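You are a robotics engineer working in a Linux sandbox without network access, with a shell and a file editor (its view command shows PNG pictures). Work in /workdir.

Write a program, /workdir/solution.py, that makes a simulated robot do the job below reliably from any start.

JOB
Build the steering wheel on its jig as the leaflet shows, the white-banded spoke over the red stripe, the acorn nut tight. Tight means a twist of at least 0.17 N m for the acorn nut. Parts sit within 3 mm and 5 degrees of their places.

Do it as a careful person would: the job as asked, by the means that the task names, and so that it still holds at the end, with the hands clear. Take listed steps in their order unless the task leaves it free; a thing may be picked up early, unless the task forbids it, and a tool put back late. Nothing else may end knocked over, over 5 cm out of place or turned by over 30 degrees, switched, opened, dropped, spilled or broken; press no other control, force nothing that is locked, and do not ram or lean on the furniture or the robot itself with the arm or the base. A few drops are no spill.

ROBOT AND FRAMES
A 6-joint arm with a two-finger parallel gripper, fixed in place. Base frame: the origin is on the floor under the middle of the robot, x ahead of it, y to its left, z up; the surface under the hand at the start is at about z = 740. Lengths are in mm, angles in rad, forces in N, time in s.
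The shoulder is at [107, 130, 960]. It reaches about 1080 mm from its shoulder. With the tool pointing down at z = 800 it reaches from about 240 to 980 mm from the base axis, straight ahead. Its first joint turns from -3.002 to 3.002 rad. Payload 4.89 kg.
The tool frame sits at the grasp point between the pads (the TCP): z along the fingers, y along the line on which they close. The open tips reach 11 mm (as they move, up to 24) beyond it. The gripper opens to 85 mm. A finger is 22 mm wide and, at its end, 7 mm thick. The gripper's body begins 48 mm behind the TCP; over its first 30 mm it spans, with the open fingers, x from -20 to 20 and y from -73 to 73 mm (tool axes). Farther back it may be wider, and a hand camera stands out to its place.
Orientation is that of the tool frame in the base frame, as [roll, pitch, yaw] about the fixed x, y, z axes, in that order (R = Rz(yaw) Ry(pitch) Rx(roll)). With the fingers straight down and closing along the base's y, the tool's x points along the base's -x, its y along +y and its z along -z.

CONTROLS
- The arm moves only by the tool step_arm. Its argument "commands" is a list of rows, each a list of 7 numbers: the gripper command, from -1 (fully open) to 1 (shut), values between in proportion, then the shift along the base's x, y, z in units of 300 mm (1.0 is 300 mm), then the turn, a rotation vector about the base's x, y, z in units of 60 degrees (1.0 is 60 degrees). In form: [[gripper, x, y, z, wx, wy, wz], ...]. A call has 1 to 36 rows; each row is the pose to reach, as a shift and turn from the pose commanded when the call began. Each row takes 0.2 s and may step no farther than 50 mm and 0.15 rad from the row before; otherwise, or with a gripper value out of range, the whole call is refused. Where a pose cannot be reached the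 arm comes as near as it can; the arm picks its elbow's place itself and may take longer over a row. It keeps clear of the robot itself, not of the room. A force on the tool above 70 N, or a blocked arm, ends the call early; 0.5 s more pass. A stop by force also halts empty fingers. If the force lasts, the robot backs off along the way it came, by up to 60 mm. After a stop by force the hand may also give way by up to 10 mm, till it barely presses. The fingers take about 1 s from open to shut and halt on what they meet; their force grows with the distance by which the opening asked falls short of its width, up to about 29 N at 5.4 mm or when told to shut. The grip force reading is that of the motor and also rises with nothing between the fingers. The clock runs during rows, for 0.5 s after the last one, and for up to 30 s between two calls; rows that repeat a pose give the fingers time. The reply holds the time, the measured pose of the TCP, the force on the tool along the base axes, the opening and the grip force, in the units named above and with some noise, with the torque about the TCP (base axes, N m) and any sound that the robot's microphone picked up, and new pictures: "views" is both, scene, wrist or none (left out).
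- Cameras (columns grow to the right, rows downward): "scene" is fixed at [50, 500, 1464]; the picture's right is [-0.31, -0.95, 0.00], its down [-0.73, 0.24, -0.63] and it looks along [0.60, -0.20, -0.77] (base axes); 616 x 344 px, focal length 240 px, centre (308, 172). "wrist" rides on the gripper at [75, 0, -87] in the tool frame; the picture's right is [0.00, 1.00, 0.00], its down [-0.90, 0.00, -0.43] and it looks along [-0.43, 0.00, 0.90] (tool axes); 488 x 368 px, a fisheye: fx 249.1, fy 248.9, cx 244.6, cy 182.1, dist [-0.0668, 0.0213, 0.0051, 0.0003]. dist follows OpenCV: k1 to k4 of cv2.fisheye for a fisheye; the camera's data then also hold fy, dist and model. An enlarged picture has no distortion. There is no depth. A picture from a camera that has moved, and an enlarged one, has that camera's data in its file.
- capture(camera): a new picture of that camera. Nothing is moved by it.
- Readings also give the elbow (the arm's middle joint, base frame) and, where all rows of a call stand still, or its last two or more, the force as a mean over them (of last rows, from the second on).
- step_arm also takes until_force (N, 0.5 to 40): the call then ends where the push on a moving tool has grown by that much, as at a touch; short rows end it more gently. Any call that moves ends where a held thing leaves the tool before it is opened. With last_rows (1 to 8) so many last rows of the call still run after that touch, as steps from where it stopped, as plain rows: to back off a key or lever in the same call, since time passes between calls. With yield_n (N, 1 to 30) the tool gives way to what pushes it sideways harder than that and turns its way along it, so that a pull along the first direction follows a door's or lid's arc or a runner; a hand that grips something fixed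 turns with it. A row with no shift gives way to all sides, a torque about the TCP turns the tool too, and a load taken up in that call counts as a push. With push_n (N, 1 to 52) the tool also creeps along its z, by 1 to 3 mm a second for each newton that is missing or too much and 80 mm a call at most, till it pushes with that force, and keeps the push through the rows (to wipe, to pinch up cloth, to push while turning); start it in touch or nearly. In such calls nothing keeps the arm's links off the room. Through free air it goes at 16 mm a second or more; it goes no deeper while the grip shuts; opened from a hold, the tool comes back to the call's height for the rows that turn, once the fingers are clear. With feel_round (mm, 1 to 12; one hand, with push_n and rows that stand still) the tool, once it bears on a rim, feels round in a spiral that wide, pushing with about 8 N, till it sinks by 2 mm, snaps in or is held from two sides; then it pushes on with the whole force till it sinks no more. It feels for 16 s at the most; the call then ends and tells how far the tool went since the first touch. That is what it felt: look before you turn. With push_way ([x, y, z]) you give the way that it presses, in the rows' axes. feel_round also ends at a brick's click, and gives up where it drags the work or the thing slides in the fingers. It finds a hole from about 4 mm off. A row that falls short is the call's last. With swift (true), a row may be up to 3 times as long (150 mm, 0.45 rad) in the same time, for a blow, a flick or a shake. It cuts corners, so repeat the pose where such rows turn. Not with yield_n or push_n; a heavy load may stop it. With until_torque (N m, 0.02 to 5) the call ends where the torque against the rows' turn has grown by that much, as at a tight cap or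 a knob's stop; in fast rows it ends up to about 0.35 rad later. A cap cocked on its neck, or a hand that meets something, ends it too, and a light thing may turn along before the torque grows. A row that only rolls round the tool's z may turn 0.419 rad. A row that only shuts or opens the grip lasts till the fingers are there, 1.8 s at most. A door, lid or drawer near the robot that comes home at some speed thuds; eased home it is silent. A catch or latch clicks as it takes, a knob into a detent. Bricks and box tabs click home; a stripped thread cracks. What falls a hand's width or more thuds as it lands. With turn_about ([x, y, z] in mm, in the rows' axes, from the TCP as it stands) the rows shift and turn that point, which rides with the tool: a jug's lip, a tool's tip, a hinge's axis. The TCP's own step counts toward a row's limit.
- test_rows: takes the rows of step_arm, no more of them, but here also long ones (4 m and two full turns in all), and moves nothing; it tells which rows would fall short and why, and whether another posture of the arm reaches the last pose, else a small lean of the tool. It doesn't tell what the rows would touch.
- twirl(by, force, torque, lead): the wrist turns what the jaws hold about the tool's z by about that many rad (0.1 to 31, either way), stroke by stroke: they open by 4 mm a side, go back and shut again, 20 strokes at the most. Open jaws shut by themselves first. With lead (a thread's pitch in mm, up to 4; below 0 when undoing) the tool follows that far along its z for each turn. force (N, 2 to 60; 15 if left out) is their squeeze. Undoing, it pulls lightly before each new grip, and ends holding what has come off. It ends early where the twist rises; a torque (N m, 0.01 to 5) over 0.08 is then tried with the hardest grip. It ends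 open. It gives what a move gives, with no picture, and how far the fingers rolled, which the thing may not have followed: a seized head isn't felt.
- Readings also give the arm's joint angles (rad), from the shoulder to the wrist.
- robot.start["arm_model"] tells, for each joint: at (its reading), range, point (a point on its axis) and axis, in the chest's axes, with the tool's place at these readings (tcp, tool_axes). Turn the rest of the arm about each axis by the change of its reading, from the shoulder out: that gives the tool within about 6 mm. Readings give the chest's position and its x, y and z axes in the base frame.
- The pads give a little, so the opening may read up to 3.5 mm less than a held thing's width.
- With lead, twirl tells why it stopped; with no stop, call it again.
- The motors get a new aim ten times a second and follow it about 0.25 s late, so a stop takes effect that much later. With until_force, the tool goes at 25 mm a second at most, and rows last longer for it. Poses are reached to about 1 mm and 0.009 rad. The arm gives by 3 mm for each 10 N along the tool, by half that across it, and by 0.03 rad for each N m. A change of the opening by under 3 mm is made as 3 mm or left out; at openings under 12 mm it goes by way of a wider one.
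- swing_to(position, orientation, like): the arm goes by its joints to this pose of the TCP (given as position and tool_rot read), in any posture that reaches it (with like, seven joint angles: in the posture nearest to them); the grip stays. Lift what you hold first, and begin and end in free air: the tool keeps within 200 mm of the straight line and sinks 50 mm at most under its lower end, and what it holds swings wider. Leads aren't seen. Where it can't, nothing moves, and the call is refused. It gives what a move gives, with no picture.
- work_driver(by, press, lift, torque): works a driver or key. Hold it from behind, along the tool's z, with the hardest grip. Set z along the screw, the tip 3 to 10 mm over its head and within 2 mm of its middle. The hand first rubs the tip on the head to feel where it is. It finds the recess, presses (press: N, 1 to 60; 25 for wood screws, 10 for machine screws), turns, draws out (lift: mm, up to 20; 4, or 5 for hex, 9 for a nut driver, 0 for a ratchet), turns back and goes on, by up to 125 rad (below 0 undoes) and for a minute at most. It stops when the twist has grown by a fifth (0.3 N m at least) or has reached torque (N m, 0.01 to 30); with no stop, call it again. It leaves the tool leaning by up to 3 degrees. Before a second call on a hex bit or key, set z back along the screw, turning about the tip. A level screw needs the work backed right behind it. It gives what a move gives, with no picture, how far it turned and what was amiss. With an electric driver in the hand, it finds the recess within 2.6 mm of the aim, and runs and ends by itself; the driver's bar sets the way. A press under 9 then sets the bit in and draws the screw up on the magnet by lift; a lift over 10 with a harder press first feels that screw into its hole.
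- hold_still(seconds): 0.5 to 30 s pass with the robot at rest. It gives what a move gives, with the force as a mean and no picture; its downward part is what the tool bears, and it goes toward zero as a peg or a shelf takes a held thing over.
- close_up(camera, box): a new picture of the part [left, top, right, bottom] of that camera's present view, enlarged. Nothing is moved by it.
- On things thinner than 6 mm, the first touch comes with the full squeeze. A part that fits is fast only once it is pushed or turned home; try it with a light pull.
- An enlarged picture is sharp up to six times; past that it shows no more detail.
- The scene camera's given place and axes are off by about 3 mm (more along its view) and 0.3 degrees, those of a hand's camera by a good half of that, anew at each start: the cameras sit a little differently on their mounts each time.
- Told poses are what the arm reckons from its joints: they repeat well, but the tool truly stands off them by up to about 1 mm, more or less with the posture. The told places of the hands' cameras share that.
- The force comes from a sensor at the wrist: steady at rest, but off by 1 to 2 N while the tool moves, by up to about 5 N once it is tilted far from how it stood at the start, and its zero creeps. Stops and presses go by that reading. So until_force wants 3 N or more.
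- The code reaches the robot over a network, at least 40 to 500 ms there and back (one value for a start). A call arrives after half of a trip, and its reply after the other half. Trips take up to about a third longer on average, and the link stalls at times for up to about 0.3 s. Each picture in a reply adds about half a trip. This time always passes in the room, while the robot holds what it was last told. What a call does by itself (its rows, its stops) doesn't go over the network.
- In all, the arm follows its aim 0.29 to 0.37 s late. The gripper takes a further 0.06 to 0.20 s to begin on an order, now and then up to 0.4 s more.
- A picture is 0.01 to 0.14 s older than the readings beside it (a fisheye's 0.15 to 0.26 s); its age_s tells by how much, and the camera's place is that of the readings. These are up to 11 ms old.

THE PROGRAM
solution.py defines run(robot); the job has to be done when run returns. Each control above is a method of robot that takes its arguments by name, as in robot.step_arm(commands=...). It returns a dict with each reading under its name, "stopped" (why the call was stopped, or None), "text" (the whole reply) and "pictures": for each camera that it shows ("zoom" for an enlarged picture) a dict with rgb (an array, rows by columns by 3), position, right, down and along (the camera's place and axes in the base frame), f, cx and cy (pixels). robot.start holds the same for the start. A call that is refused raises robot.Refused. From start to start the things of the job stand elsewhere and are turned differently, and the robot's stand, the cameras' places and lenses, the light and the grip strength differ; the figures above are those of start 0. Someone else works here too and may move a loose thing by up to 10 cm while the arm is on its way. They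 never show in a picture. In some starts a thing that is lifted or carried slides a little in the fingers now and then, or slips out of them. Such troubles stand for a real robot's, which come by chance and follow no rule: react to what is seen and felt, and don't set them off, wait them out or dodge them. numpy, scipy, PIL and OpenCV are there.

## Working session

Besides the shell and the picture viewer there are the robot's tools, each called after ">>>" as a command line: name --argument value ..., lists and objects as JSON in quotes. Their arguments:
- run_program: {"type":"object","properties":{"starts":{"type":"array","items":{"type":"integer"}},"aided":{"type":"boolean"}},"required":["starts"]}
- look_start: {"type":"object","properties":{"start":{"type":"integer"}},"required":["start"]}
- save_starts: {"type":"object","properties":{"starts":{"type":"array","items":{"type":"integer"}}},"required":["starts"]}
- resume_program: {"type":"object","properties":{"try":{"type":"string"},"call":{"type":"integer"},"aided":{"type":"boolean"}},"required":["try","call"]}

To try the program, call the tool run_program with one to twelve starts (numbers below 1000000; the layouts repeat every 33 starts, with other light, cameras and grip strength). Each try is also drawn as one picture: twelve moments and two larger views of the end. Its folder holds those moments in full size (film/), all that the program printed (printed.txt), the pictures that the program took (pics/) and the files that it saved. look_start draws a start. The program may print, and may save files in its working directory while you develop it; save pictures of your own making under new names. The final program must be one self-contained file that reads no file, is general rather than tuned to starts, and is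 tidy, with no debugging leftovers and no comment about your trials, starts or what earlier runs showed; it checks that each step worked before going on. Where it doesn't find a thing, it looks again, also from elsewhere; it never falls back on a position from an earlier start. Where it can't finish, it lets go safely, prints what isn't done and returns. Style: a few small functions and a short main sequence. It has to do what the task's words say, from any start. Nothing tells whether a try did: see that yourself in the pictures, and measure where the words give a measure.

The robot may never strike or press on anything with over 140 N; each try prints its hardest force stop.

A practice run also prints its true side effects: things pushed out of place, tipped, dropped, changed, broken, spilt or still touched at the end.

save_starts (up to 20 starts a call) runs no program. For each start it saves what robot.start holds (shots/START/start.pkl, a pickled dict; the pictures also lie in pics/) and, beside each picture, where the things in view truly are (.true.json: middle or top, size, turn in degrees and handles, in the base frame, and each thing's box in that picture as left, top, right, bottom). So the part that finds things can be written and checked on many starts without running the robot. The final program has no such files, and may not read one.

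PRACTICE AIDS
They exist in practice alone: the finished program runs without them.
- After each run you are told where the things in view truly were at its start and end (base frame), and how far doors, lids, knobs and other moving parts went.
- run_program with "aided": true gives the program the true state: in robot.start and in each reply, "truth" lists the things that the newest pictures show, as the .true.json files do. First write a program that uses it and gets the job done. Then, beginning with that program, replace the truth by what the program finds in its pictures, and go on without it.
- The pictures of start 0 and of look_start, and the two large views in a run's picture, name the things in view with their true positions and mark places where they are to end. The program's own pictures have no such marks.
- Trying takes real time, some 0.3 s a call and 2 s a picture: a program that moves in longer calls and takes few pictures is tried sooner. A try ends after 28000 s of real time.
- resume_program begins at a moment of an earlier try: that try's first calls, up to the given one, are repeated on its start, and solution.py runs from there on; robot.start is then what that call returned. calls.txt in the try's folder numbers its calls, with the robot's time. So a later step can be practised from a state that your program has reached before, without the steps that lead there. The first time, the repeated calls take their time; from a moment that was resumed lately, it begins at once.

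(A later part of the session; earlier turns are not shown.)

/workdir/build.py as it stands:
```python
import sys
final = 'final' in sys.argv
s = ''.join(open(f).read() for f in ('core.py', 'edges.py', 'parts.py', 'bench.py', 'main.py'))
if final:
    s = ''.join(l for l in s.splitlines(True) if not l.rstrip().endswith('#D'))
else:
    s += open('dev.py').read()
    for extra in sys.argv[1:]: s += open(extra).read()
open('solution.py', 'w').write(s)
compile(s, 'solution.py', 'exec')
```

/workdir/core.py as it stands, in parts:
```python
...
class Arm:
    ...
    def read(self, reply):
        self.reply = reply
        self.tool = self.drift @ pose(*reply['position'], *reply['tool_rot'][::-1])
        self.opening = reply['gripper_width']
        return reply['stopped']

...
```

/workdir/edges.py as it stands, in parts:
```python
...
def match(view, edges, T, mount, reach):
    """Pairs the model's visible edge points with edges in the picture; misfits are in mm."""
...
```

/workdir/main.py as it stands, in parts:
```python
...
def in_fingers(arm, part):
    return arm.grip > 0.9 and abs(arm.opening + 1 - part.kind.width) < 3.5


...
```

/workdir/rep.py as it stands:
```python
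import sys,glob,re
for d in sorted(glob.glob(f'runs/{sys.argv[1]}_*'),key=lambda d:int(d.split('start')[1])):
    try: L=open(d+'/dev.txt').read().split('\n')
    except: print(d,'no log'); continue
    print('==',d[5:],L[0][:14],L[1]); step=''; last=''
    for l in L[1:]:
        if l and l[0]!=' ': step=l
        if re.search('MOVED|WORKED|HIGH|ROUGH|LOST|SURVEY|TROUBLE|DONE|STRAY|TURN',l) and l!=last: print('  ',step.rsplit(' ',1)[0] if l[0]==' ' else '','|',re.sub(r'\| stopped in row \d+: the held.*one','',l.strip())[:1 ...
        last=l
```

```bash
cd /workdir && python rep.py 022; sed -n '/felloe 6/,$p' runs/022_start5/dev.txt | cut -c1-200 | head -120
```

```text
== 022_start0 jig share 0.84 jig [581.7 298.3] [0.1 0.8 0.4] 14 0
   spoke 2 | pressed 8.5 True HIGH
   spoke 2 | WORKED in [-0.6 -1.  -8.6] [-1.0, -1.1, 4.0] None
   spoke 3 | TROUBLE stopped in row 5: the held thing left the tool  (68 176 -75d) 83 136.6
   spoke 4 | pressed 8.3 True HIGH
   spoke 4 | WORKED in [-0.1 -0.3 -8.8] [0.5, -1.0, 3.4] None
   felloe 1 | in hand [-0.  -0.1  2.9] [ 0.  0. -4.] 0.68 0.87 MOVED
   felloe 2 | pressed 9.0 True HIGH
   felloe 2 | WORKED in [-0.7 -0.5 -9.4] [-1.6, -1.2, 3.5] None
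   felloe 3 | in hand [-0.8  0.1  3.3] [ -0. -13.  -0.] 0.71 0.84 MOVED
   felloe 6 | WORKED in [ 0.7 -0.7 -8.5] [-0.3, -0.5, -0.2] None
   acorn nut | in hand [-0.1  0.3  3.6] [ 0.  0. -0.] 0.75 0.92 0.52 MOVED
    | DONE 775.7
== 022_start1 jig share 0.82 jig [617.7 261.9] [ 1.1 -0.2 -0.5] 14 1
   spoke 3 | pressed 9.0 True HIGH
   spoke 3 | WORKED in [-0.4 -0.3 -8.5] [-0.4, -1.0, 2.2] None
    | DONE 852.9
== 022_start2 jig share 0.77 jig [546.8 333.2] [ 1.5  1.4 -1.7] 13 1
   spoke 2 | pressed 8.3 True HIGH
   spoke 2 | WORKED in [ 0.4 -1.1 -8.5] [-1.9, -1.2, 5.0] None
   spoke 4 | pressed 8.2 True HIGH
   spoke 4 | WORKED in [-0.2 -0.1 -8.5] [-0.7, -1.2, 3.6] None
   spoke 5 | pressed 8.2 True HIGH
   spoke 5 | WORKED in [-0.7 -0.2 -8.6] [-0.8, -0.8, 2.9] None
   felloe 1 | WORKED in [-0.2  0.6 -2.7] [-2.1, -1.9, 3.6] None
   felloe 3 | WORKED in [-0.4 -0.1 -3.9] [-2.0, -1.2, 3.8] None
   felloe 6 | SURVEY
   felloe 6 | TROUBLE stopped in row 10: the held thing left the tool  (8 -143 77d) 91 506.3
    | DONE 778.3
== 022_start3 jig share 0.82 jig [509.9 298.7] [-0.7  1.2 -4.2] 14 0
   king spoke | TROUBLE the fingers met something on their way to the spoke | stopped in row 5: the force on the tool changed by as much as was asked; the commanded pose now lies on the row's line, as far a
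   king spoke | in hand [-0.1  0.  -2.6] [-0. -8. -2.] 0.73 0.83 MOVED
   spoke 2 | LOST from sight 14 13
   spoke 2 | pressed 7.9 True HIGH
   spoke 2 | WORKED in [-0.9 -0.5 -8.4] [-1.6, -1.4, 4.0] None
   spoke 3 | in hand [-0.1  0.5  2.8] [ 0.  1. -0.] 0.46 0.60 0.56 MOVED
   spoke 3 | pressed 8.4 True HIGH
   spoke 3 | WORKED in [-0.6 -0.6 -9.4] [-2.5, 0.1, 3.7] None
   spoke 6 | pressed 8.7 True HIGH
   spoke 6 | WORKED in [-0.6 -1.4 -9.5] [-2.1, -0.5, 3.6] None
   felloe 1 | in hand [-0.1 -0.1  3.3] [-0. -0. -1.] 0.69 0.86 0.86 MOVED
   felloe 2 | pressed 8.4 True HIGH
   felloe 2 | WORKED in [ 0.  -0.5 -9. ] [-1.8, 0.0, 3.1] None
   acorn nut | TROUBLE stopped in row 6: the held thing left the tool  (121 -261 163d) 62 646.6
   acorn nut | in hand [-0.1  0.1  3.7] [-0.  0.  0.] 0.76 0.84 0.49 MOVED
    | DONE 867.9
== 022_start4 jig share 0.84 jig [651.  157.2] [-0.2  1.6  0.1] 14 0
   spoke 5 | in hand [-0.6 -0.3 -0.6] [  0. -35. -10.] 0.67 0.80 MOVED
   spoke 5 | in hand [ 0.1 -0.1 -0.4] [-0. 24. -2.] 0.63 0.78 MOVED
   spoke 5 | pressed 8.0 True HIGH
   spoke 5 | WORKED in [ 0.6 -0.2 -8.3] [1.5, -1.1, 2.5] None
   spoke 6 | in hand [-0.  -0.   0.3] [  0. -49.  -1.] 0.45 0.75 MOVED
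   felloe 1 | pressed 8.4 True HIGH
   felloe 1 | WORKED in [-0.5 -1.1 -9. ] [-1.3, -0.6, 5.2] None
   felloe 4 | WORKED in [-0.3 -0.6 -1.2] [-2.3, 0.4, 4.0] None
   felloe 5 | in hand [0.5 0.1 4.5] [  0.  -1. -12.] 0.42 0.84 0.87 MOVED
   felloe 6 | WORKED in [-0.5 -0.2 -8.2] [-0.8, -0.9, 4.5] None
    | DONE 838.7
== 022_start5 jig share 0.83 jig [546.3 264.3] [-1.3 -0.4 -0.9] 14 2
   king spoke | WORKED in [-0.4  0.7 -8.9] [-3.0, -0.8, 5.6] None
   king spoke | in hand [-0.2  0.5 -1.3] [ 0. 20. -3.] 0.65 0.78 MOVED
   spoke 3 | in hand [0.1 0.2 2.9] [  0. -17.  -1.] 0.61 0.82 MOVED
   spoke 4 | pressed 8.1 True HIGH
   spoke 4 | WORKED in [-0.3  0.  -8.5] [-1.3, -1.4, 3.5] None
   spoke 5 | in hand [0.1 0.5 1.7] [  0. -39.  -4.] 0.54 0.67 0.83 MOVED
   felloe 2 | WORKED in [-0.3  0.1 -2.6] [2.4, 2.0, 3.7] None
   felloe 3 | pressed 9.1 True HIGH
   felloe 3 | WORKED in [-0.1 -0.2 -9.1] [-1.2, -1.4, 3.3] None
   felloe 5 | WORKED in [-0.3 -0.7 -3.4] [-0.5, -0.2, 2.8] None
   felloe 6 | TROUBLE stopped in row 25: the held thing left the tool  (65 -213 97d) 81 576.6
   felloe 6 | STRAY look felloe [(0.42, 54.0, -258.0)] 593.0
   felloe 6 | STRAY look felloe [(0.43, 56.0, -264.0)] 596.4
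   felloe 6 | pressed 14.3 True HIGH
   felloe 6 | STRAY felloe (56 -264 24d) 14 [-0.  0. 25.]
   felloe 6 | TROUBLE the felloe is not in the fingers | None (56 -265 114d) 42 618.0
   felloe 6 | STRAY look felloe [(0.4, 54.0, -262.0)] 637.0
   felloe 6 | STRAY look felloe [(0.43, 54.0, -262.0)] 640.2
   felloe 6 | pressed 13.7 True HIGH
   felloe 6 | STRAY felloe (54 -262 28d) 14 [-0.  0. 25.]
   felloe 6 | TROUBLE the felloe is not in the fingers | None (54 -262 118d) 39 662.0
   felloe 6 | STRAY look felloe [(0.39, 54.0, -262.0)] 679.9
   felloe 6 | STRAY look felloe [(0.44, 54.0, -262.0)] 683.0
   felloe 6 | pressed 13.6 True HIGH
   felloe 6 | STRAY felloe (54 -262 28d) 14 [-0.  0. 25.]
   felloe 6 | TROUBLE the felloe is not in the fingers | None (54 -263 118d) 40 704.8
   felloe 6 | STRAY look felloe [(0.38, 54.0, -262.0)] 723.8
   felloe 6 | STRAY look felloe [(0.42, 56.0, -264.0)] 726.9
   felloe 6 | pressed 13.7 True HIGH
   felloe 6 | STRAY felloe (56 -264 28d) 14 [-0.  0. 25.]
   felloe 6 | TROUBLE the felloe is not in the fingers | None (56 -264 118d) 41 749.2
   felloe 6 | STRAY look felloe [(0.38, 54.0, -262.0)] 768.3
   felloe 6 | STRAY look felloe [(0.42, 56.0, -264.0)] 771.4
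   felloe 6 | pressed 13.2 True HIGH
   felloe 6 | STRAY felloe (56 -264 28d) 13 [-0.  0. 25.]
   felloe 6 | TROUBLE the felloe is not in the fingers | None (56 -264 118d) 41 793.3
   felloe 6 | STRAY look felloe [(0.37, 56.0, -264.0)] 812.0
   felloe 6 | STRAY look felloe [(0.42, 56.0, -264.0)] 815.1
   felloe 6 | pressed 13.2 True HIGH
   felloe 6 | STRAY felloe (56 -264 28d) 13 [-0.  0. 25.]
   felloe 6 | TROUBLE the felloe is not in the fingers | None (56 -264 118d) 40 836.8
   felloe 6 | STRAY look felloe [(0.37, 56.0, -266.0)] 856.1
   felloe 6 | STRAY look felloe [(0.42, 58.0, -268.0)] 859.2
   felloe 6 | pressed 13.3 True HIGH
   felloe 6 | STRAY felloe (58 -268 24d) 13 [-0.  0. 25.]
   felloe 6 | TROUBLE the felloe is not in the fingers | None (58 -269 114d) 40 880.9
   felloe 6 | STRAY look felloe [(0.37, 56.0, -266.0)] 898.7
   felloe 6 | STRAY look felloe [(0.42, 58.0, -268.0)] 901.7
   felloe 6 | pressed 12.9 True HIGH
   felloe 6 | STRAY felloe (58 -268 24d) 13 [-0.  0. 25.]
   felloe 6 | TROUBLE the felloe is not in the fingers | None (58 -268 114d) 40 923.5
   felloe 6 | STRAY look felloe [(0.37, 56.0, -266.0)] 941.3
   felloe 6 | STRAY look felloe [(0.42, 58.0, -268.0)] 944.4
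   felloe 6 | pressed 13.1 True HIGH
   felloe 6 | STRAY felloe (58 -268 24d) 13 [-0.  0. 25.]
   felloe 6 | TROUBLE the felloe is not in the fingers | None (58 -268 114d) 40 966.2
   felloe 6 | STRAY look felloe [(0.38, 56.0, -266.0)] 984.4
   felloe 6 | STRAY look felloe [(0.42, 58.0, -268.0)] 987.8
   felloe 6 | pressed 13.5 True HIGH
   felloe 6 | STRAY felloe (58 -268 24d) 14 [-0.  0. 25.]
   felloe 6 | TROUBLE the felloe is not in the fingers | None (58 -268 114d) 40 1009.7
   felloe 6 | STRAY look felloe [(0.37, 56.0, -266.0)] 1027.8
   felloe 6 | STRAY look felloe [(0.41, 58.0, -268.0)] 1031.1
   felloe 6 | pressed 13.3 True HIGH
   felloe 6 | STRAY felloe (58 -268 24d) 13 [-0.  0. 25.]
   felloe 6 | TROUBLE the felloe is not in the fingers | None (58 -268 114d) 40 1053.0
   felloe 6 | STRAY look felloe [(0.37, 56.0, -266.0)] 1070.9
   felloe 6 | STRAY look felloe [(0.41, 58.0, -268.0)] 1074.1
   felloe 6 | pressed 13.4 True HIGH
   felloe 6 | STRAY felloe (58 -268 24d) 13 [-0.  0. 25.]
   felloe 6 | TROUBLE the felloe is not in the fingers | None (58 -268 114d) 38 1095.7
   felloe 6 | STRAY look felloe [(0.38, 56.0, -264.0)] 1113.7
   felloe 6 | STRAY look felloe [(0.42, 58.0, -266.0)] 1116.8
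   felloe 6 | pressed 13.7 True HIGH
   felloe 6 | STRAY felloe (58 -266 24d) 14 [-0.  0. 25.]
   felloe 6 | TROUBLE the felloe is not in the fingers | None (58 -266 114d) 40 1138.4
felloe 6 551.0
 approach felloe (83 -496 170d) insert [-0.  0. 25.] 50 contrast 0.17
 approach felloe (82 -497 170d) insert [-0.  0. 25.] 50 contrast 0.51
  gripped 32.4 1.6 [-0.3, 0.2, 0.1] 569.1
  in hand [-0.4  1.  -0. ] [ 0. -0.  2.] 0.84 
  TROUBLE the arm was stopped on its way: stopped in row 25: the held thing left the tool; the commanded pose is now the measured one | stopped in row 25: the held thing left the tool; the commanded p
  COUNT 13 []
  STRAY look felloe [(0.42, 54.0, -258.0)] 593.0
  STRAY look felloe [(0.43, 56.0, -264.0)] 596.4
  pressed 14.3 True HIGH
  STRAY felloe (56 -264 24d) 14 [-0.  0. 25.]
  gripped 35.1 1.8 [-1.6, -1.3, 5.0] 618.0
  TROUBLE the felloe is not in the fingers | None (56 -265 114d) 42 618.0
  COUNT 13 []
  STRAY look felloe [(0.4, 54.0, -262.0)] 637.0
  STRAY look felloe [(0.43, 54.0, -262.0)] 640.2
  pressed 13.7 True HIGH
  STRAY felloe (54 -262 28d) 14 [-0.  0. 25.]
  gripped 36.7 1.7 [-0.3, 0.2, 0.0] 662.0
  TROUBLE the felloe is not in the fingers | None (54 -262 118d) 39 662.0
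  COUNT 13 []
  STRAY look felloe [(0.39, 54.0, -262.0)] 679.9
  STRAY look felloe [(0.44, 54.0, -262.0)] 683.0
  pressed 13.6 True HIGH
  STRAY felloe (54 -262 28d) 14 [-0.  0. 25.]
  gripped 35.1 1.2 [-1.0, -0.6, 3.1] 704.8
  TROUBLE the felloe is not in the fingers | None (54 -263 118d) 40 704.8
  COUNT 13 []
  STRAY look felloe [(0.38, 54.0, -262.0)] 723.8
  STRAY look felloe [(0.42, 56.0, -264.0)] 726.9
  pressed 13.7 True HIGH
  STRAY felloe (56 -264 28d) 14 [-0.  0. 25.]
  gripped 35.1 1.2 [-0.4, -1.5, 3.6] 749.2
  TROUBLE the felloe is not in the fingers | None (56 -264 118d) 41 749.2
  COUNT 13 []
  STRAY look felloe [(0.38, 54.0, -262.0)] 768.3
  STRAY look felloe [(0.42, 56.0, -264.0)] 771.4
  pressed 13.2 True HIGH
  STRAY felloe (56 -264 28d) 13 [-0.  0. 25.]
  gripped 35.1 1.2 [-2.4, 0.3, 5.3] 793.3
  TROUBLE the felloe is not in the fingers | None (56 -264 118d) 41 793.3
  COUNT 13 []
  STRAY look felloe [(0.37, 56.0, -264.0)] 812.0
  STRAY look felloe [(0.42, 56.0, -264.0)] 815.1
  pressed 13.2 True HIGH
  STRAY felloe (56 -264 28d) 13 [-0.  0. 25.]
  gripped 35.9 0.8 [-1.7, -0.9, 4.2] 836.8
  TROUBLE the felloe is not in the fingers | None (56 -264 118d) 40 836.8
  COUNT 13 []
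  STRAY look felloe [(0.37, 56.0, -266.0)] 856.1
  STRAY look felloe [(0.42, 58.0, -268.0)] 859.2
  pressed 13.3 True HIGH
  STRAY felloe (58 -268 24d) 13 [-0.  0. 25.]
  gripped 35.6 1.3 [-0.7, -0.3, 2.2] 880.9
  TROUBLE the felloe is not in the fingers | None (58 -269 114d) 40 880.9
  COUNT 13 []
  STRAY look felloe [(0.37, 56.0, -266.0)] 898.7
  STRAY look felloe [(0.42, 58.0, -268.0)] 901.7
  pressed 12.9 True HIGH
  STRAY felloe (58 -268 24d) 13 [-0.  0. 25.]
  gripped 35.6 1.8 [-0.5, -0.1, 3.1] 923.5
  TROUBLE the felloe is not in the fingers | None (58 -268 114d) 40 923.5
  COUNT 13 []
  STRAY look felloe [(0.37, 56.0, -266.0)] 941.3
  STRAY look felloe [(0.42, 58.0, -268.0)] 944.4
  pressed 13.1 True HIGH
  STRAY felloe (58 -268 24d) 13 [-0.  0. 25.]
  gripped 35.6 2.0 [-0.6, -0.5, 2.9] 966.2
  TROUBLE the felloe is not in the fingers | None (58 -268 114d) 40 966.2
  COUNT 13 []
  STRAY look felloe [(0.38, 56.0, -266.0)] 984.4
  STRAY look felloe [(0.42, 58.0, -268.0)] 987.8
  pressed 13.5 True HIGH
  STRAY felloe (58 -268 24d) 14 [-0.  0. 25.]
  gripped 35.6 1.8 [-0.7, -0.9, 2.9] 1009.7
  TROUBLE the felloe is not in the fingers | None (58 -268 114d) 40 1009.7
  COUNT 13 []
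  STRAY look felloe [(0.37, 56.0, -266.0)] 1027.8
  STRAY look felloe [(0.41, 58.0, -268.0)] 1031.1
  pressed 13.3 True HIGH
  STRAY felloe (58 -268 24d) 13 [-0.  0. 25.]
  gripped 35.6 2.0 [-0.6, -0.6, 2.6] 1053.0
  TROUBLE the felloe is not in the fingers | None (58 -268 114d) 40 1053.0
  COUNT 13 []
  STRAY look felloe [(0.37, 56.0, -266.0)] 1070.9
  STRAY look felloe [(0.41, 58.0, -268.0)] 1074.1
  pressed 13.4 True HIGH
  STRAY felloe (58 -268 24d) 13 [-0.  0. 25.]
  gripped 36.7 0.9 [0.5, -0.2, -0.5] 1095.7
  TROUBLE the felloe is not in the fingers | None (58 -268 114d) 38 1095.7
  COUNT 13 []
  STRAY look felloe [(0.38, 56.0, -264.0)] 1113.7
  STRAY look felloe [(0.42, 58.0, -266.0)] 1116.8
  pressed 13.7 True HIGH
  STRAY felloe (58 -266 24d) 14 [-0.  0. 25.]
  gripped 35.6 1.4 [-0.9, -0.7, 2.5] 1138.4
  TROUBLE the felloe is not in the fingers | None (58 -266 114d) 40 1138.4
```

```bash
cd /workdir && cat pic.py && python pic.py 022_start5:580 022_start5:580+1 022_start5:580+2 022_start5:580+3 && grep -h contrast runs/022_*/dev.txt | awk '{print $2, $NF}' | sort -k1,1 -k2,2n | awk '$2<0.35' | uniq -c
```

```text
"""pic.py RUN:time[+k] ... -> m.png (k-th capture after that time)"""
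import sys,glob,cv2,json,numpy as np
def after(run,t,k=0):
    ts=[float(l.split()[1]) for l in open(f'runs/{run}/calls.txt') if 'capture' in l]
    fs=sorted(glob.glob(f'runs/{run}/pics/*_wrist.png'),key=lambda f:int(f.split('/')[-1].split('_')[0]))[1:]
    i=next(i for i,x in enumerate(ts) if x>t)+k
    return fs[i],ts[i]
if __name__=='__main__':
    ims=[]
    for a in sys.argv[1:]:
        run,t=a.split(':'); t,*k=t.split('+'); f,tt=after(run,float(t),int(k[0]) if k else 0)
        im=cv2.imread(f); cv2.putText(im,f'{run} {tt}',(5,15),0,.5,(0,255,255)); ims.append(im)
    n=3 if len(ims)>4 else 2
    while len(ims)%n and len(ims)>1: ims.append(ims[0]*0)
    cv2.imwrite('m.png',np.vstack([np.hstack(ims[i:i+n]) for i in range(0,len(ims),n)]))
      1 felloe 0.10
      1 felloe 0.11
      1 felloe 0.15
      3 felloe 0.17
      1 felloe 0.21
      3 felloe 0.23
      3 felloe 0.25
      1 felloe 0.27
      1 felloe 0.28
      1 felloe 0.29
      4 felloe 0.30
      4 felloe 0.31
      2 felloe 0.32
      2 felloe 0.33
      1 felloe 0.34
      1 spoke 0.11
      1 spoke 0.20
      1 spoke 0.22
      2 spoke 0.33
```

View /workdir/m.png

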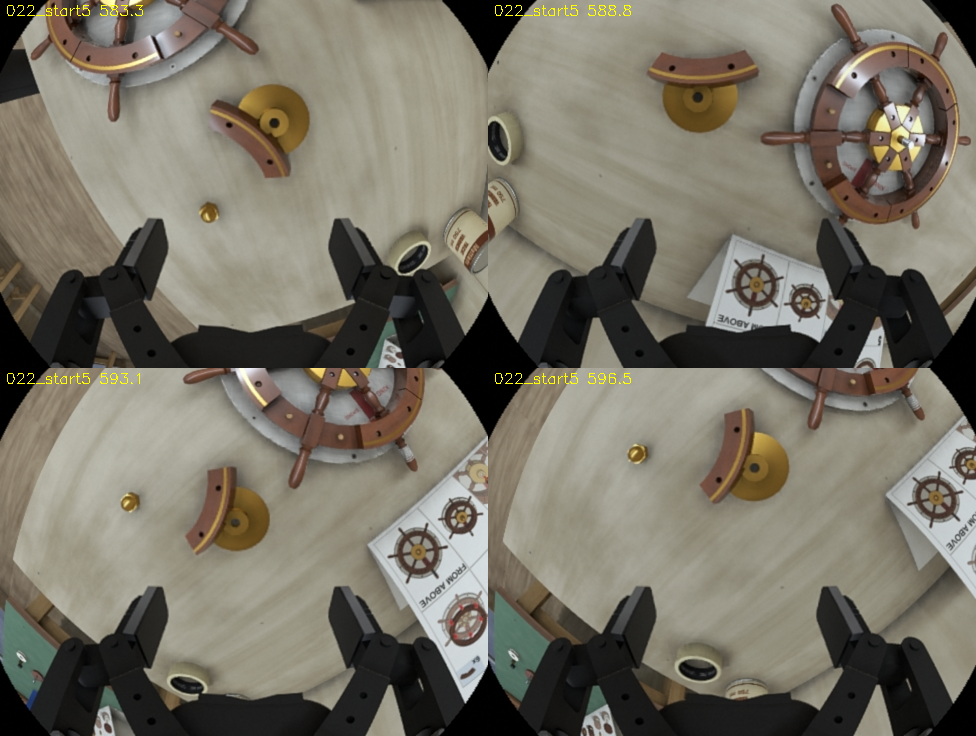

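```bash
cd /workdir && grep -h -B1 gripped runs/022_*/dev.txt | grep contrast | awk '{print $2, $NF}' | sort -k1,1 -k2,2n | awk '{a[$1]=a[$1]" "$2} END{for(k in a) print k, a[k]}'; grep -h -v insert runs/022_*/dev.txt | grep approach | head -40; sed -n 1,12p runs/022_start3/dev.txt | cut -c1-330
```

```text
acorn  9.00 9.00 9.00 9.00 9.00 9.00 9.00 9.00
felloe  0.30 0.30 0.30 0.31 0.31 0.33 0.34 0.35 0.37 0.37 0.37 0.38 0.41 0.43 0.44 0.50 0.51 0.54 0.55 0.56 0.59 0.59 0.64 0.65 0.68 0.69 0.69 0.70 0.70 0.70 0.72 0.73 0.73 0.73 0.75 0.76 0.77 0.78 0.78 0.82 0.88 0.94
hub  9.00 9.00 9.00 9.00 9.00 9.00 9.00 9.00 9.00
spoke  1.36 1.45 1.46 1.54 1.67 1.68 1.69 1.79 1.79 1.88 1.92 1.93 1.94 1.96 1.99 1.99 2.02 2.07 2.07 2.08 2.16 2.19 2.20 2.21 2.24 2.26 2.27 2.28 2.37 2.38 2.41 2.42 2.52 2.60 2.62 2.64 2.73
 approach hub plate (140 -151 -0d) set_down [ 0.  0. 28.] 54 contrast 9.00
 approach hub plate (141 -152 0d) set_down [ 0.  0. 28.] 54 contrast 9.00
 approach acorn nut (170 -474 -10d) set_down [-7.  4. 28.] 42 contrast 9.00
 approach acorn nut (169 -475 -15d) set_down [-10.  -6.  28.] 42 contrast 9.00
 approach acorn nut (170 -475 -13d) set_down [-13.  -8.  27.] 42 contrast 9.00
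 approach felloe (196 -446 -116d) set_down [ -0. -12.  27.] 50 contrast 0.11
 approach felloe (195 -446 -116d) set_down [ -0. -12.  27.] 50 contrast 0.31
 approach hub plate (197 -299 -1d) set_down [ 0.  4. 30.] 54 contrast 9.00
 approach hub plate (197 -298 -1d) set_down [ 0.  4. 30.] 54 contrast 9.00
 approach acorn nut (219 -29 7d) set_down [-4.  2. 27.] 42 contrast 9.00
 approach acorn nut (216 -28 -8d) set_down [-4.  2. 27.] 42 contrast 9.00
 approach felloe (179 -42 -154d) set_down [ 0. -0. 25.] 44 contrast 0.10
 approach felloe (178 -42 -155d) set_down [ 0. -0. 25.] 39 contrast 0.30
 approach spoke (142 164 -171d) set_down [27.  6. 37.] 36 contrast 0.86
 approach hub plate (145 -189 0d) set_down [ 0.  0. 28.] 54 contrast 9.00
 approach hub plate (147 -189 0d) set_down [ 0.  0. 28.] 54 contrast 9.00
 approach hub plate (118 -184 -0d) set_down [ 0.  0. 28.] 54 contrast 9.00
 approach hub plate (118 -185 -0d) set_down [ 0.  0. 28.] 54 contrast 9.00
 approach felloe (121 -385 99d) set_down [ 0.  8. 27.] 50 contrast 0.17
 approach felloe (121 -386 99d) set_down [ 0.  8. 27.] 50 contrast 0.43
 approach felloe (-54 -193 30d) set_down [ 0. -0. 25.] 50 contrast 0.32
 approach felloe (-56 -194 29d) set_down [ 0. -0. 25.] 50 contrast 0.70
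 approach felloe (147 -128 96d) set_down [ 0. -0. 25.] 50 contrast 0.15
 approach felloe (148 -130 96d) set_down [ 0. -0. 25.] 50 contrast 0.41
 approach spoke (148 320 99d) set_down [ 9. -0. 26.] 36 contrast 0.11
jig share 0.826087
jig [509.9 298.7] [-0.7  1.2 -4.2] 14 0
king spoke 44.1
 approach spoke (-63 358 71d) insert [ 9. -0. 26.] 36 contrast 0.40
 approach spoke (-62 358 68d) insert [ 9. -0. 26.] 36 contrast 2.09
  TROUBLE the fingers met something on their way to the spoke | stopped in row 5: the force on the tool changed by as much as was asked; the commanded pose now lies on the row's line, as far along as the tool got (-59 366 -112d) 40 62.4
  COUNT 15 ['spoke']
 approach spoke (-73 443 78d) insert [ 9. -0. 26.] 36 contrast 1.63
 approach spoke (-73 443 78d) insert [ 9. -0. 26.] 36 contrast 1.69
  gripped 18.0 2.0 [0.3, -0.2, 0.3] 89.4
  in hand [-0.1 -0.3 -0. ] [-0.  0.  2.] 0.71 0.77 
  in hand [-0.2  0.1 -0. ] [ 0. -0.  1.] 0.79 0.81 
```

```bash
cd /workdir && python - <<'E'
s=open('main.py').read()
s=s.replace("return arm.grip > 0.9 and abs(arm.opening + 1 - part.kind.width) < 3.5","return arm.grip > 0.9 and -4.5 < arm.opening - part.kind.width < 10")
open('main.py','w').write(s)
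E
echo "INJECT = 0.6" > inj.py; python build.py inj.py
```

```text
(no output)
```

>>> run_program --starts '[6,7,8,9,10,11,15,16]'

```text
start 6: the program ran to its end; ended at 1039 s after 431 calls; force stops 0; side effects: none; picture: runs/023_start6/film.png
truly, at the start (base frame, mm): king spoke middle [719.0, 453.0, 749.0], turned -24.0 degrees; wheel spoke middle [447.0, 410.0, 749.0], turned 129.0 degrees; wheel spoke middle [238.0, 342.0, 749.0], turned -50.0 degrees; wheel spoke middle [536.0, 522.0, 749.0], turned -119.0 degrees; wheel spoke middle [306.0, 341.0, 749.0], turned 135.0 degrees; wheel spoke middle [330.0, 427.0, 749.0], turned 130.0 degrees; rim felloe middle [641.0, 39.0, 749.0], turned 51.0 degrees; rim felloe middle [1036.0, -199.0, 749.0], turned -163.0 degrees; rim felloe middle [805.0, 36.0, 749.0], turned 49.0 degrees; rim felloe middle [858.0, -143.0, 749.0], turned 48.0 degrees; rim felloe middle [879.0, 120.0, 749.0], turned 143.0 degrees; rim felloe middle [941.0, -73.0, 749.0], turned 35.0 degrees; hub plate middle [847.0, 256.0, 748.0], turned 36.0 degrees; acorn nut middle [969.0, 5.0, 753.0], turned 163.0 degrees
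truly, at the end (base frame, mm): king spoke middle [401.0, 609.0, 763.0], turned 84.0 degrees; wheel spoke middle [447.0, 410.0, 749.0], turned 129.0 degrees; wheel spoke middle [238.0, 342.0, 749.0], turned -50.0 degrees; wheel spoke middle [422.0, 581.0, 749.0], turned -80.0 degrees; wheel spoke middle [306.0, 341.0, 749.0], turned 135.0 degrees; wheel spoke middle [330.0, 427.0, 749.0], turned 130.0 degrees; rim felloe middle [641.0, 39.0, 749.0], turned 51.0 degrees; rim felloe middle [1036.0, -199.0, 749.0], turned -163.0 degrees; rim felloe middle [805.0, 36.0, 749.0], turned 49.0 degrees; rim felloe middle [858.0, -143.0, 749.0], turned 48.0 degrees; rim felloe middle [879.0, 120.0, 749.0], turned 143.0 degrees; rim felloe middle [941.0, -73.0, 749.0], turned 35.0 degrees; hub plate middle [847.0, 256.0, 748.0], turned 36.0 degrees; acorn nut middle [969.0, 5.0, 753.0], turned 163.0 degrees
Not done: king spoke, spoke 2, spoke 3, spoke 4, spoke 5, spoke 6, felloe 1, felloe 2, felloe 3, felloe 4, felloe 5, felloe 6, hub plate, acorn nut (no spoke was found).

start 7: the program ran to its end; ended at 1792 s after 827 calls; force stops 0; side effects: none; picture: runs/023_start7/film.png
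truly, at the start (base frame, mm): king spoke middle [314.0, 463.0, 749.0], turned -24.0 degrees; wheel spoke middle [272.0, 403.0, 749.0], turned -47.0 degrees; wheel spoke middle [447.0, 464.0, 749.0], turned 145.0 degrees; wheel spoke middle [567.0, 475.0, 749.0], turned 133.0 degrees; wheel spoke middle [404.0, 249.0, 749.0], turned -82.0 degrees; wheel spoke middle [169.0, 380.0, 749.0], turned 137.0 degrees; rim felloe middle [785.0, -62.0, 749.0], turned 25.0 degrees; rim felloe middle [753.0, -185.0, 749.0], turned 53.0 degrees; rim felloe middle [751.0, 98.0, 749.0], turned -35.0 degrees; rim felloe middle [890.0, -235.0, 749.0], turned 141.0 degrees; rim felloe middle [863.0, 87.0, 749.0], turned -54.0 degrees; rim felloe middle [992.0, -100.0, 749.0], turned -125.0 degrees; hub plate middle [557.0, 3.0, 748.0], turned -107.0 degrees
truly, at the end (base frame, mm): king spoke middle [691.0, 266.0, 769.0], turned 45.0 degrees; wheel spoke middle [644.0, 92.0, 769.0], turned -75.0 degrees; wheel spoke middle [542.0, 118.0, 769.0], turned -135.0 degrees; wheel spoke middle [515.0, 220.0, 769.0], turned 165.0 degrees; wheel spoke middle [590.0, 293.0, 769.0], turned 105.0 degrees; wheel spoke middle [718.0, 166.0, 769.0], turned -15.0 degrees; rim felloe middle [693.0, 269.0, 778.0], turned 45.0 degrees; rim felloe middle [720.0, 165.0, 778.0], turned -15.0 degrees; rim felloe middle [512.0, 220.0, 778.0], turned 165.0 degrees; rim felloe middle [645.0, 89.0, 778.0], turned -76.0 degrees; rim felloe middle [589.0, 296.0, 778.0], turned 105.0 degrees; rim felloe middle [540.0, 117.0, 778.0], turned -134.0 degrees; hub plate middle [617.0, 193.0, 785.0], turned -105.0 degrees; acorn nut middle [617.0, 192.0, 806.0], turned 128.0 degrees; leaflet middle [914.0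, 395.0, 873.0], turned -39.0 degrees

start 8: the program ran to its end; ended at 1812 s after 827 calls; force stops 0; side effects: none; picture: runs/023_start8/film.png
truly, at the start (base frame, mm): king spoke middle [309.0, 343.0, 749.0], turned 135.0 degrees; wheel spoke middle [511.0, 487.0, 749.0], turned -25.0 degrees; wheel spoke middle [467.0, 283.0, 749.0], turned -144.0 degrees; wheel spoke middle [386.0, 414.0, 749.0], turned 4.0 degrees; wheel spoke middle [336.0, 144.0, 749.0], turned 132.0 degrees; wheel spoke middle [285.0, 279.0, 749.0], turned 146.0 degrees; rim felloe middle [618.0, -45.0, 749.0], turned 154.0 degrees; rim felloe middle [939.0, -192.0, 749.0], turned -134.0 degrees; rim felloe middle [684.0, -184.0, 749.0], turned 7.0 degrees; rim felloe middle [826.0, -192.0, 749.0], turned 45.0 degrees; rim felloe middle [761.0, 6.0, 749.0], turned 25.0 degrees; rim felloe middle [1016.0, -27.0, 749.0], turned 121.0 degrees; hub plate middle [822.0, 122.0, 748.0], turned -161.0 degrees; acorn nut middle [989.0, 90.0, 753.0], turned 104.0 degrees
truly, at the end (base frame, mm): king spoke middle [656.0, 231.0, 769.0], turned 45.0 degrees; wheel spoke middle [682.0, 130.0, 769.0], turned -15.0 degrees; wheel spoke middle [554.0, 259.0, 769.0], turned 105.0 degrees; wheel spoke middle [609.0, 57.0, 769.0], turned -75.0 degrees; wheel spoke middle [480.0, 185.0, 769.0], turned 165.0 degrees; wheel spoke middle [507.0, 83.0, 769.0], turned -135.0 degrees; rim felloe middle [553.0, 261.0, 778.0], turned 105.0 degrees; rim felloe middle [610.0, 54.0, 778.0], turned -75.0 degrees; rim felloe middle [478.0, 185.0, 778.0], turned 165.0 degrees; rim felloe middle [505.0, 82.0, 778.0], turned -135.0 degrees; rim felloe middle [658.0, 233.0, 778.0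], turned 45.0 degrees; rim felloe middle [788.0, 111.0, 749.0], turned -12.0 degrees; hub plate middle [582.0, 157.0, 786.0], turned -118.0 degrees; acorn nut middle [499.0, 158.0, 764.0], turned -137.0 degrees
Not done: acorn nut (a acorn nut lies where it cannot be gripped).

start 9: the program ran to its end; ended at 1100 s after 534 calls; force stops 0; side effects: none; picture: runs/023_start9/film.png
truly, at the start (base frame, mm): king spoke middle [346.0, 292.0, 749.0], turned 137.0 degrees; wheel spoke middle [365.0, 442.0, 749.0], turned 136.0 degrees; wheel spoke middle [444.0, 576.0, 749.0], turned -94.0 degrees; wheel spoke middle [604.0, 374.0, 749.0], turned -33.0 degrees; wheel spoke middle [390.0, 102.0, 749.0], turned -65.0 degrees; wheel spoke middle [234.0, 306.0, 749.0], turned 136.0 degrees; rim felloe middle [911.0, 69.0, 749.0], turned -85.0 degrees; rim felloe middle [823.0, -327.0, 749.0], turned 11.0 degrees; rim felloe middle [595.0, -42.0, 749.0], turned 118.0 degrees; rim felloe middle [745.0, -176.0, 749.0], turned 28.0 degrees; rim felloe middle [701.0, -65.0, 749.0], turned -48.0 degrees; rim felloe middle [915.0, -150.0, 749.0], turned -4.0 degrees; hub plate middle [779.0, 157.0, 748.0], turned 25.0 degrees; acorn nut middle [796.0, -55.0, 753.0], turned -60.0 degrees
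truly, at the end (base frame, mm): king spoke middle [656.0, 231.0, 769.0], turned 45.0 degrees; wheel spoke middle [683.0, 130.0, 769.0], turned -15.0 degrees; wheel spoke middle [507.0, 83.0, 769.0], turned -135.0 degrees; wheel spoke middle [555.0, 257.0, 769.0], turned 105.0 degrees; wheel spoke middle [609.0, 56.0, 769.0], turned -75.0 degrees; wheel spoke middle [480.0, 184.0, 769.0], turned 165.0 degrees; rim felloe middle [608.0, 52.0, 789.0], turned -73.0 degrees; rim felloe middle [505.0, 81.0, 778.0], turned -135.0 degrees; rim felloe middle [657.0, 233.0, 778.0], turned 45.0 degrees; rim felloe middle [554.0, 260.0, 778.0], turned 105.0 degrees; rim felloe middle [654.0, 126.0, 785.0], turned 3.0 degrees; rim felloe middle [477.0, 185.0, 778.0], turned 166.0 degrees; hub plate middle [585.0, 347.0, 754.0], turned 23.0 degrees; acorn nut middle [796.0, -55.0, 753.0], turned -60.0 degrees
Not done: felloe 5, felloe 6, hub plate, acorn nut (there is no free place on the bench).

start 10: the program ran to its end; ended at 1727 s after 797 calls; force stops 1, the hardest at 70 N; side effects: none; picture: runs/023_start10/film.png
truly, at the start (base frame, mm): king spoke middle [255.0, 500.0, 749.0], turned 131.0 degrees; wheel spoke middle [432.0, 573.0, 749.0], turned 145.0 degrees; wheel spoke middle [335.0, 554.0, 749.0], turned 142.0 degrees; wheel spoke middle [584.0, 581.0, 749.0], turned -75.0 degrees; wheel spoke middle [222.0, 357.0, 749.0], turned -46.0 degrees; wheel spoke middle [371.0, 371.0, 749.0], turned 50.0 degrees; rim felloe middle [625.0, 38.0, 749.0], turned 20.0 degrees; rim felloe middle [725.0, -100.0, 749.0], turned 43.0 degrees; rim felloe middle [968.0, 117.0, 749.0], turned 120.0 degrees; rim felloe middle [766.0, 119.0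, 749.0], turned -15.0 degrees; rim felloe middle [528.0, 155.0, 749.0], turned 59.0 degrees; rim felloe middle [891.0, 245.0, 749.0], turned 153.0 degrees; hub plate middle [757.0, 309.0, 748.0], turned -50.0 degrees; acorn nut middle [632.0, 164.0, 753.0], turned 3.0 degrees
truly, at the end (base frame, mm): king spoke middle [621.0, 408.0, 769.0], turned 45.0 degrees; wheel spoke middle [518.0, 434.0, 769.0], turned 105.0 degrees; wheel spoke middle [472.0, 259.0, 769.0], turned -135.0 degrees; wheel spoke middle [647.0, 307.0, 769.0], turned -14.0 degrees; wheel spoke middle [574.0, 232.0, 769.0], turned -75.0 degrees; wheel spoke middle [444.0, 361.0, 769.0], turned 165.0 degrees; rim felloe middle [623.0, 410.0, 778.0], turned 45.0 degrees; rim felloe middle [470.0, 258.0, 778.0], turned -136.0 degrees; rim felloe middle [650.0, 306.0, 778.0], turned -15.0 degrees; rim felloe middle [441.0, 362.0, 778.0], turned 165.0 degrees; rim felloe middle [574.0, 231.0, 778.0], turned -75.0 degrees; rim felloe middle [518.0, 437.0, 778.0], turned 105.0 degrees; hub plate middle [546.0, 334.0, 785.0], turned -102.0 degrees; acorn nut middle [546.0, 334.0, 806.0], turned -38.0 degrees; leaflet middle [814.0, 593.0, 873.0], turned -45.0 degrees

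start 11: the program ran to its end; ended at 1478 s after 657 calls; force stops 0; side effects: none; picture: runs/023_start11/film.png
truly, at the start (base frame, mm): king spoke middle [288.0, 507.0, 749.0], turned 135.0 degrees; wheel spoke middle [330.0, 571.0, 749.0], turned 116.0 degrees; wheel spoke middle [457.0, 432.0, 749.0], turned -119.0 degrees; wheel spoke middle [535.0, 565.0, 749.0], turned -39.0 degrees; wheel spoke middle [268.0, 458.0, 749.0], turned 132.0 degrees; wheel spoke middle [241.0, 394.0, 749.0], turned 123.0 degrees; rim felloe middle [852.0, 239.0, 749.0], turned -132.0 degrees; rim felloe middle [795.0, -156.0, 749.0], turned 60.0 degrees; rim felloe middle [668.0, 32.0, 749.0], turned 134.0 degrees; rim felloe middle [847.0, -53.0, 749.0], turned 57.0 degrees; rim felloe middle [419.0, 223.0, 749.0], turned -141.0 degrees; rim felloe middle [923.0, 37.0, 749.0], turned 42.0 degrees; hub plate middle [746.0, 189.0, 748.0], turned -163.0 degrees; acorn nut middle [664.0, 116.0, 753.0], turned 145.0 degrees
truly, at the end (base frame, mm): king spoke middle [656.0, 373.0, 769.0], turned 45.0 degrees; wheel spoke middle [507.0, 224.0, 769.0], turned -135.0 degrees; wheel spoke middle [683.0, 272.0, 769.0], turned -15.0 degrees; wheel spoke middle [554.0, 400.0, 769.0], turned 105.0 degrees; wheel spoke middle [480.0, 326.0, 769.0], turned 165.0 degrees; wheel spoke middle [609.0, 197.0, 769.0], turned -75.0 degrees; rim felloe middle [553.0, 403.0, 778.0], turned 106.0 degrees; rim felloe middle [653.0, 51.0, 749.0], turned 103.0 degrees; rim felloe middle [609.0, 194.0, 778.0], turned -75.0 degrees; rim felloe middle [505.0, 222.0, 778.0], turned -135.0 degrees; rim felloe middle [657.0, 374.0, 778.0], turned 45.0 degrees; rim felloe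 middle [478.0, 326.0, 778.0], turned 165.0 degrees; hub plate middle [808.0, 128.0, 748.0], turned -161.0 degrees; acorn nut middle [664.0, 116.0, 753.0], turned 145.0 degrees; leaflet middle [898.0, 442.0, 873.0], turned -35.0 degrees
Not done: felloe 5, felloe 6, hub plate, acorn nut (there is no free place on the bench).

start 15: the program ran to its end; ended at 182 s after 80 calls; force stops 0; side effects: none; picture: runs/023_start15/film.png
truly, at the start (base frame, mm): king spoke middle [545.0, 615.0, 749.0], turned 117.0 degrees; wheel spoke middle [257.0, 554.0, 749.0], turned 92.0 degrees; wheel spoke middle [382.0, 558.0, 749.0], turned 135.0 degrees; wheel spoke middle [443.0, 715.0, 749.0], turned -127.0 degrees; wheel spoke middle [338.0, 348.0, 749.0], turned 149.0 degrees; wheel spoke middle [175.0, 465.0, 749.0], turned -56.0 degrees; rim felloe middle [577.0, 105.0, 749.0], turned 51.0 degrees; rim felloe middle [820.0, -197.0, 749.0], turned -22.0 degrees; rim felloe middle [735.0, 58.0, 749.0], turned 50.0 degrees; rim felloe middle [1040.0, -16.0, 749.0], turned -46.0 degrees; rim felloe middle [774.0, 124.0, 749.0], turned 50.0 degrees; rim felloe middle [848.0, -26.0, 749.0], turned 137.0 degrees; hub plate middle [860.0, 230.0, 748.0], turned -16.0 degrees; acorn nut middle [745.0, 374.0, 753.0], turned 153.0 degrees
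truly, at the end (base frame, mm): king spoke middle [656.0, 373.0, 769.0], turned 45.0 degrees; wheel spoke middle [257.0, 554.0, 749.0], turned 92.0 degrees; wheel spoke middle [382.0, 558.0, 749.0], turned 135.0 degrees; wheel spoke middle [443.0, 715.0, 749.0], turned -127.0 degrees; wheel spoke middle [338.0, 348.0, 749.0], turned 149.0 degrees; wheel spoke middle [175.0, 465.0, 749.0], turned -56.0 degrees; rim felloe middle [509.0, 101.0, 749.0], turned 46.0 degrees; rim felloe middle [820.0, -197.0, 749.0], turned -22.0 degrees; rim felloe middle [735.0, 58.0, 749.0], turned 50.0 degrees; rim felloe middle [1040.0, -16.0, 749.0], turned -46.0 degrees; rim felloe middle [774.0, 124.0, 749.0], turned 50.0 degrees; rim felloe middle [848.0, -26.0, 749.0], turned 137.0 degrees; hub plate middle [860.0, 230.0, 748.0], turned -16.0 degrees; acorn nut middle [745.0, 374.0, 753.0], turned 153.0 degrees; leaflet middle [875.0, 532.0, 873.0], turned -50.0 degrees
Not done: king spoke, spoke 2, spoke 3, spoke 4, spoke 5, spoke 6, felloe 1, felloe 2, felloe 3, felloe 4, felloe 5, felloe 6, hub plate, acorn nut (there is no free place on the bench).

start 16: the program ran to its end; ended at 1523 s after 633 calls; force stops 0; side effects: none; picture: runs/023_start16/film.png
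truly, at the start (base frame, mm): king spoke middle [267.0, 507.0, 749.0], turned -50.0 degrees; wheel spoke middle [275.0, 364.0, 749.0], turned 171.0 degrees; wheel spoke middle [504.0, 634.0, 749.0], turned 154.0 degrees; wheel spoke middle [706.0, 408.0, 749.0], turned 142.0 degrees; wheel spoke middle [477.0, 499.0, 749.0], turned -74.0 degrees; wheel spoke middle [362.0, 258.0, 749.0], turned -131.0 degrees; rim felloe middle [628.0, -76.0, 749.0], turned -81.0 degrees; rim felloe middle [870.0, -207.0, 749.0], turned 102.0 degrees; rim felloe middle [676.0, 32.0, 749.0], turned 49.0 degrees; rim felloe middle [1011.0, 31.0, 749.0], turned -38.0 degrees; rim felloe middle [753.0, 103.0, 749.0], turned 69.0 degrees; rim felloe middle [812.0, -64.0, 749.0], turned 7.0 degrees; hub plate middle [812.0, 223.0, 748.0], turned 85.0 degrees
truly, at the end (base frame, mm): king spoke middle [656.0, 302.0, 769.0], turned 45.0 degrees; wheel spoke middle [507.0, 153.0, 769.0], turned -135.0 degrees; wheel spoke middle [608.0, 126.0, 769.0], turned -75.0 degrees; wheel spoke middle [591.0, 311.0, 785.0], turned 8.0 degrees; wheel spoke middle [480.0, 255.0, 769.0], turned 165.0 degrees; wheel spoke middle [554.0, 329.0, 769.0], turned 105.0 degrees; rim felloe middle [628.0, -76.0, 749.0], turned -81.0 degrees; rim felloe middle [870.0, -207.0, 749.0], turned 102.0 degrees; rim felloe middle [670.0, -4.0, 749.0], turned 94.0 degrees; rim felloe middle [1011.0, 31.0, 749.0], turned -38.0 degrees; rim felloe middle [753.0, 103.0, 749.0], turned 69.0 degrees; rim felloe middle [812.0, -64.0, 749.0], turned 7.0 degrees; hub plate middle [812.0, 223.0, 748.0], turned 85.0 degrees; pu glue bottle middle [447.0, 956.0, 820.0], turned -48.0 degrees; teak oil tin middle [178.0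, 1239.0, 785.0], turned -65.0 degrees
Not done: spoke 6, felloe 1, felloe 2, felloe 3, felloe 4, felloe 5, felloe 6, hub plate, acorn nut (the spoke is not in the fingers).
```

```bash
cd /workdir; cat > rep2.py <<'E'
import sys,re
d=sys.argv[1]; a=sys.argv[2] if len(sys.argv)>2 else ''; n=int(sys.argv[3]) if len(sys.argv)>3 else 60
L=open(f'runs/{d}/dev.txt').read().split('\n')
i=next(k for k,l in enumerate(L) if l.startswith(a))
out=[]
for l in L[i:]:
    if re.match(r'  (in hand|down|pressed [-0-9.]+ True $)',l) and 'MOVED' not in l: continue
    l=re.sub(r'\| stopped in row.*(one|got)','',l).replace('the arm was stopped on its way: ','').replace('; the commanded pose is now the measured one','')
    out.append(l[:150])
print('\n'.join(out[:n]))
E
python rep2.py 023_start6 king 50; echo; python rep2.py 023_start15 king 40
```

```text
king spoke 47.1
 approach spoke (206 110 -64d) set_down [ 9. -0. 26.] 36 contrast 0.07
 approach spoke (207 112 -69d) insert [ 9. -0. 26.] 36 contrast 1.20
  gripped 18.0 1.8 [-0.2, 0.0, 0.1] 66.8
  TROUBLE INJECTED drop | None (114 -0 180d) 79 72.2
  COUNT 13 []
  STRAY look spoke [(0.4, 146.0, 50.0), (0.33, 96.0, 46.0)] 91.4
  STRAY look spoke [(0.53, 148.0, 50.0)] 94.7
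  pressed 26.8 True HIGH
  STRAY spoke (148 50 4d) 27 [ 9. -0. 26.]
  gripped 19.6 1.7 [-1.7, 0.6, 6.3] 116.4
  set down at (120 360 33d)
  SURVEY
  SURVEY
  TROUBLE no spoke was found | None (-32 -377 90d) 290 172.9
  COUNT 15 ['felloe', 'spoke', 'spoke', 'spoke']
  SURVEY
  SURVEY
 approach spoke (119 357 41d) set_down [31.  6. 31.] 36 contrast 0.03
 approach spoke (117 355 40d) set_down [34.  3. 29.] 36 contrast 0.02
  gripped 19.6 10.8 [0.0, 2.1, -1.3] 259.5
  set down at (100 440 40d)
 approach spoke (100 440 40d) turn_over [ 9.  0. 35.] 34 contrast 0.02
  LOST from sight 15 14
  SURVEY
  SURVEY
 approach spoke (-13 705 180d) turn_over [ 9. -0. 35.] 34 contrast 0.04
  LOST from sight 14 13
  SURVEY
  SURVEY
  TROUBLE no spoke was found | None (-33 -377 90d) 290 407.9
  COUNT 14 ['spoke', 'spoke', 'felloe']
  SURVEY
  SURVEY
  TROUBLE no spoke was found | None (-33 -377 90d) 291 469.8
  COUNT 14 ['spoke', 'spoke', 'felloe']
  SURVEY
  SURVEY
  TROUBLE no spoke was found | None (-32 -377 90d) 290 531.9
  COUNT 14 ['spoke', 'spoke', 'felloe']
  SURVEY
  SURVEY
  TROUBLE no spoke was found | None (-33 -376 90d) 290 593.3
  COUNT 14 ['spoke', 'spoke', 'felloe']
  SURVEY
  SURVEY
  TROUBLE no spoke was found | None (-33 -377 90d) 290 653.9
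  COUNT 14 ['spoke', 'spoke', 'felloe']
  SURVEY
  SURVEY

king spoke 48.4
 approach spoke (199 250 72d) insert [ 9. -0. 26.] 36 contrast 0.64
 approach spoke (199 250 72d) insert [ 9. -0. 26.] 36 contrast 2.18
  gripped 17.9 1.5 [0.3, 0.4, 0.0] 69.0
  TROUBLE INJECTED drop | None (135 59 -164d) 96 74.2
  COUNT 14 []
 approach spoke (152 137 35d) insert [ 9. -0. 26.] 36 contrast 0.24
 approach spoke (159 139 37d) insert [ 9. -0. 26.] 36 contrast 0.21
  gripped 17.6 1.7 [-0.1, 0.1, -0.3] 102.4
  in hand [ 7.7  0.2 -2.2] [  0. 255.   2.] 0.35 0.49 MOVED
  in hand [ 0.5 -0.3 -3.6] [-0. 37. -2.] 0.39 0.52 0.64 MOVED
  WORKED in [ 0.2  0.6 -1.3] [-1.3, 0.7, 2.9] None
  in hand [-1.2 -0.1 -3.3] [ -0. -11.  -0.] 0.58 0.80 MOVED
  WORKED in [-0.6  0.1 -0.3] [-1.4, -0.3, 3.8] None
  WORKED in [ 0.2  1.1 -1.6] [-2.3, 1.1, 5.4] None
  in hand [-2.2 -0.2 -3.8] [ -0. -61.   1.] 0.72 0.74 0.87 MOVED
  WORKED in [ 0.2 -0.1 -0.1] [1.0, -0.3, 2.9] None
  TROUBLE the spoke does not go into its place | None (119 1 -180d) 58 160.6
  TROUBLE there is no free place on the bench | None (119 1 -180d) 58 160.6
  TROUBLE there is no free place on the bench | None (119 1 -180d) 58 160.6
  TROUBLE there is no free place on the bench | None (119 1 -180d) 58 160.6
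  TROUBLE there is no free place on the bench | None (119 1 -180d) 58 160.6
  TROUBLE there is no free place on the bench | None (119 1 -180d) 58 160.6
  TROUBLE there is no free place on the bench | None (119 1 -180d) 58 160.6
  TROUBLE there is no free place on the bench | None (119 1 -180d) 58 160.6
  TROUBLE there is no free place on the bench | None (119 1 -180d) 58 160.6
  TROUBLE there is no free place on the bench | None (119 1 -180d) 58 160.6
  TROUBLE there is no free place on the bench | None (119 1 -180d) 58 160.6
  TROUBLE there is no free place on the bench | None (119 1 -180d) 58 160.6
  TROUBLE there is no free place on the bench | None (119 1 -180d) 58 160.6
```

```bash
cd /workdir && python pic.py 023_start6:85 023_start6:92 023_start6:255 023_start6:300 023_start15:80 023_start15:90+1
```

```text
(no output)
```

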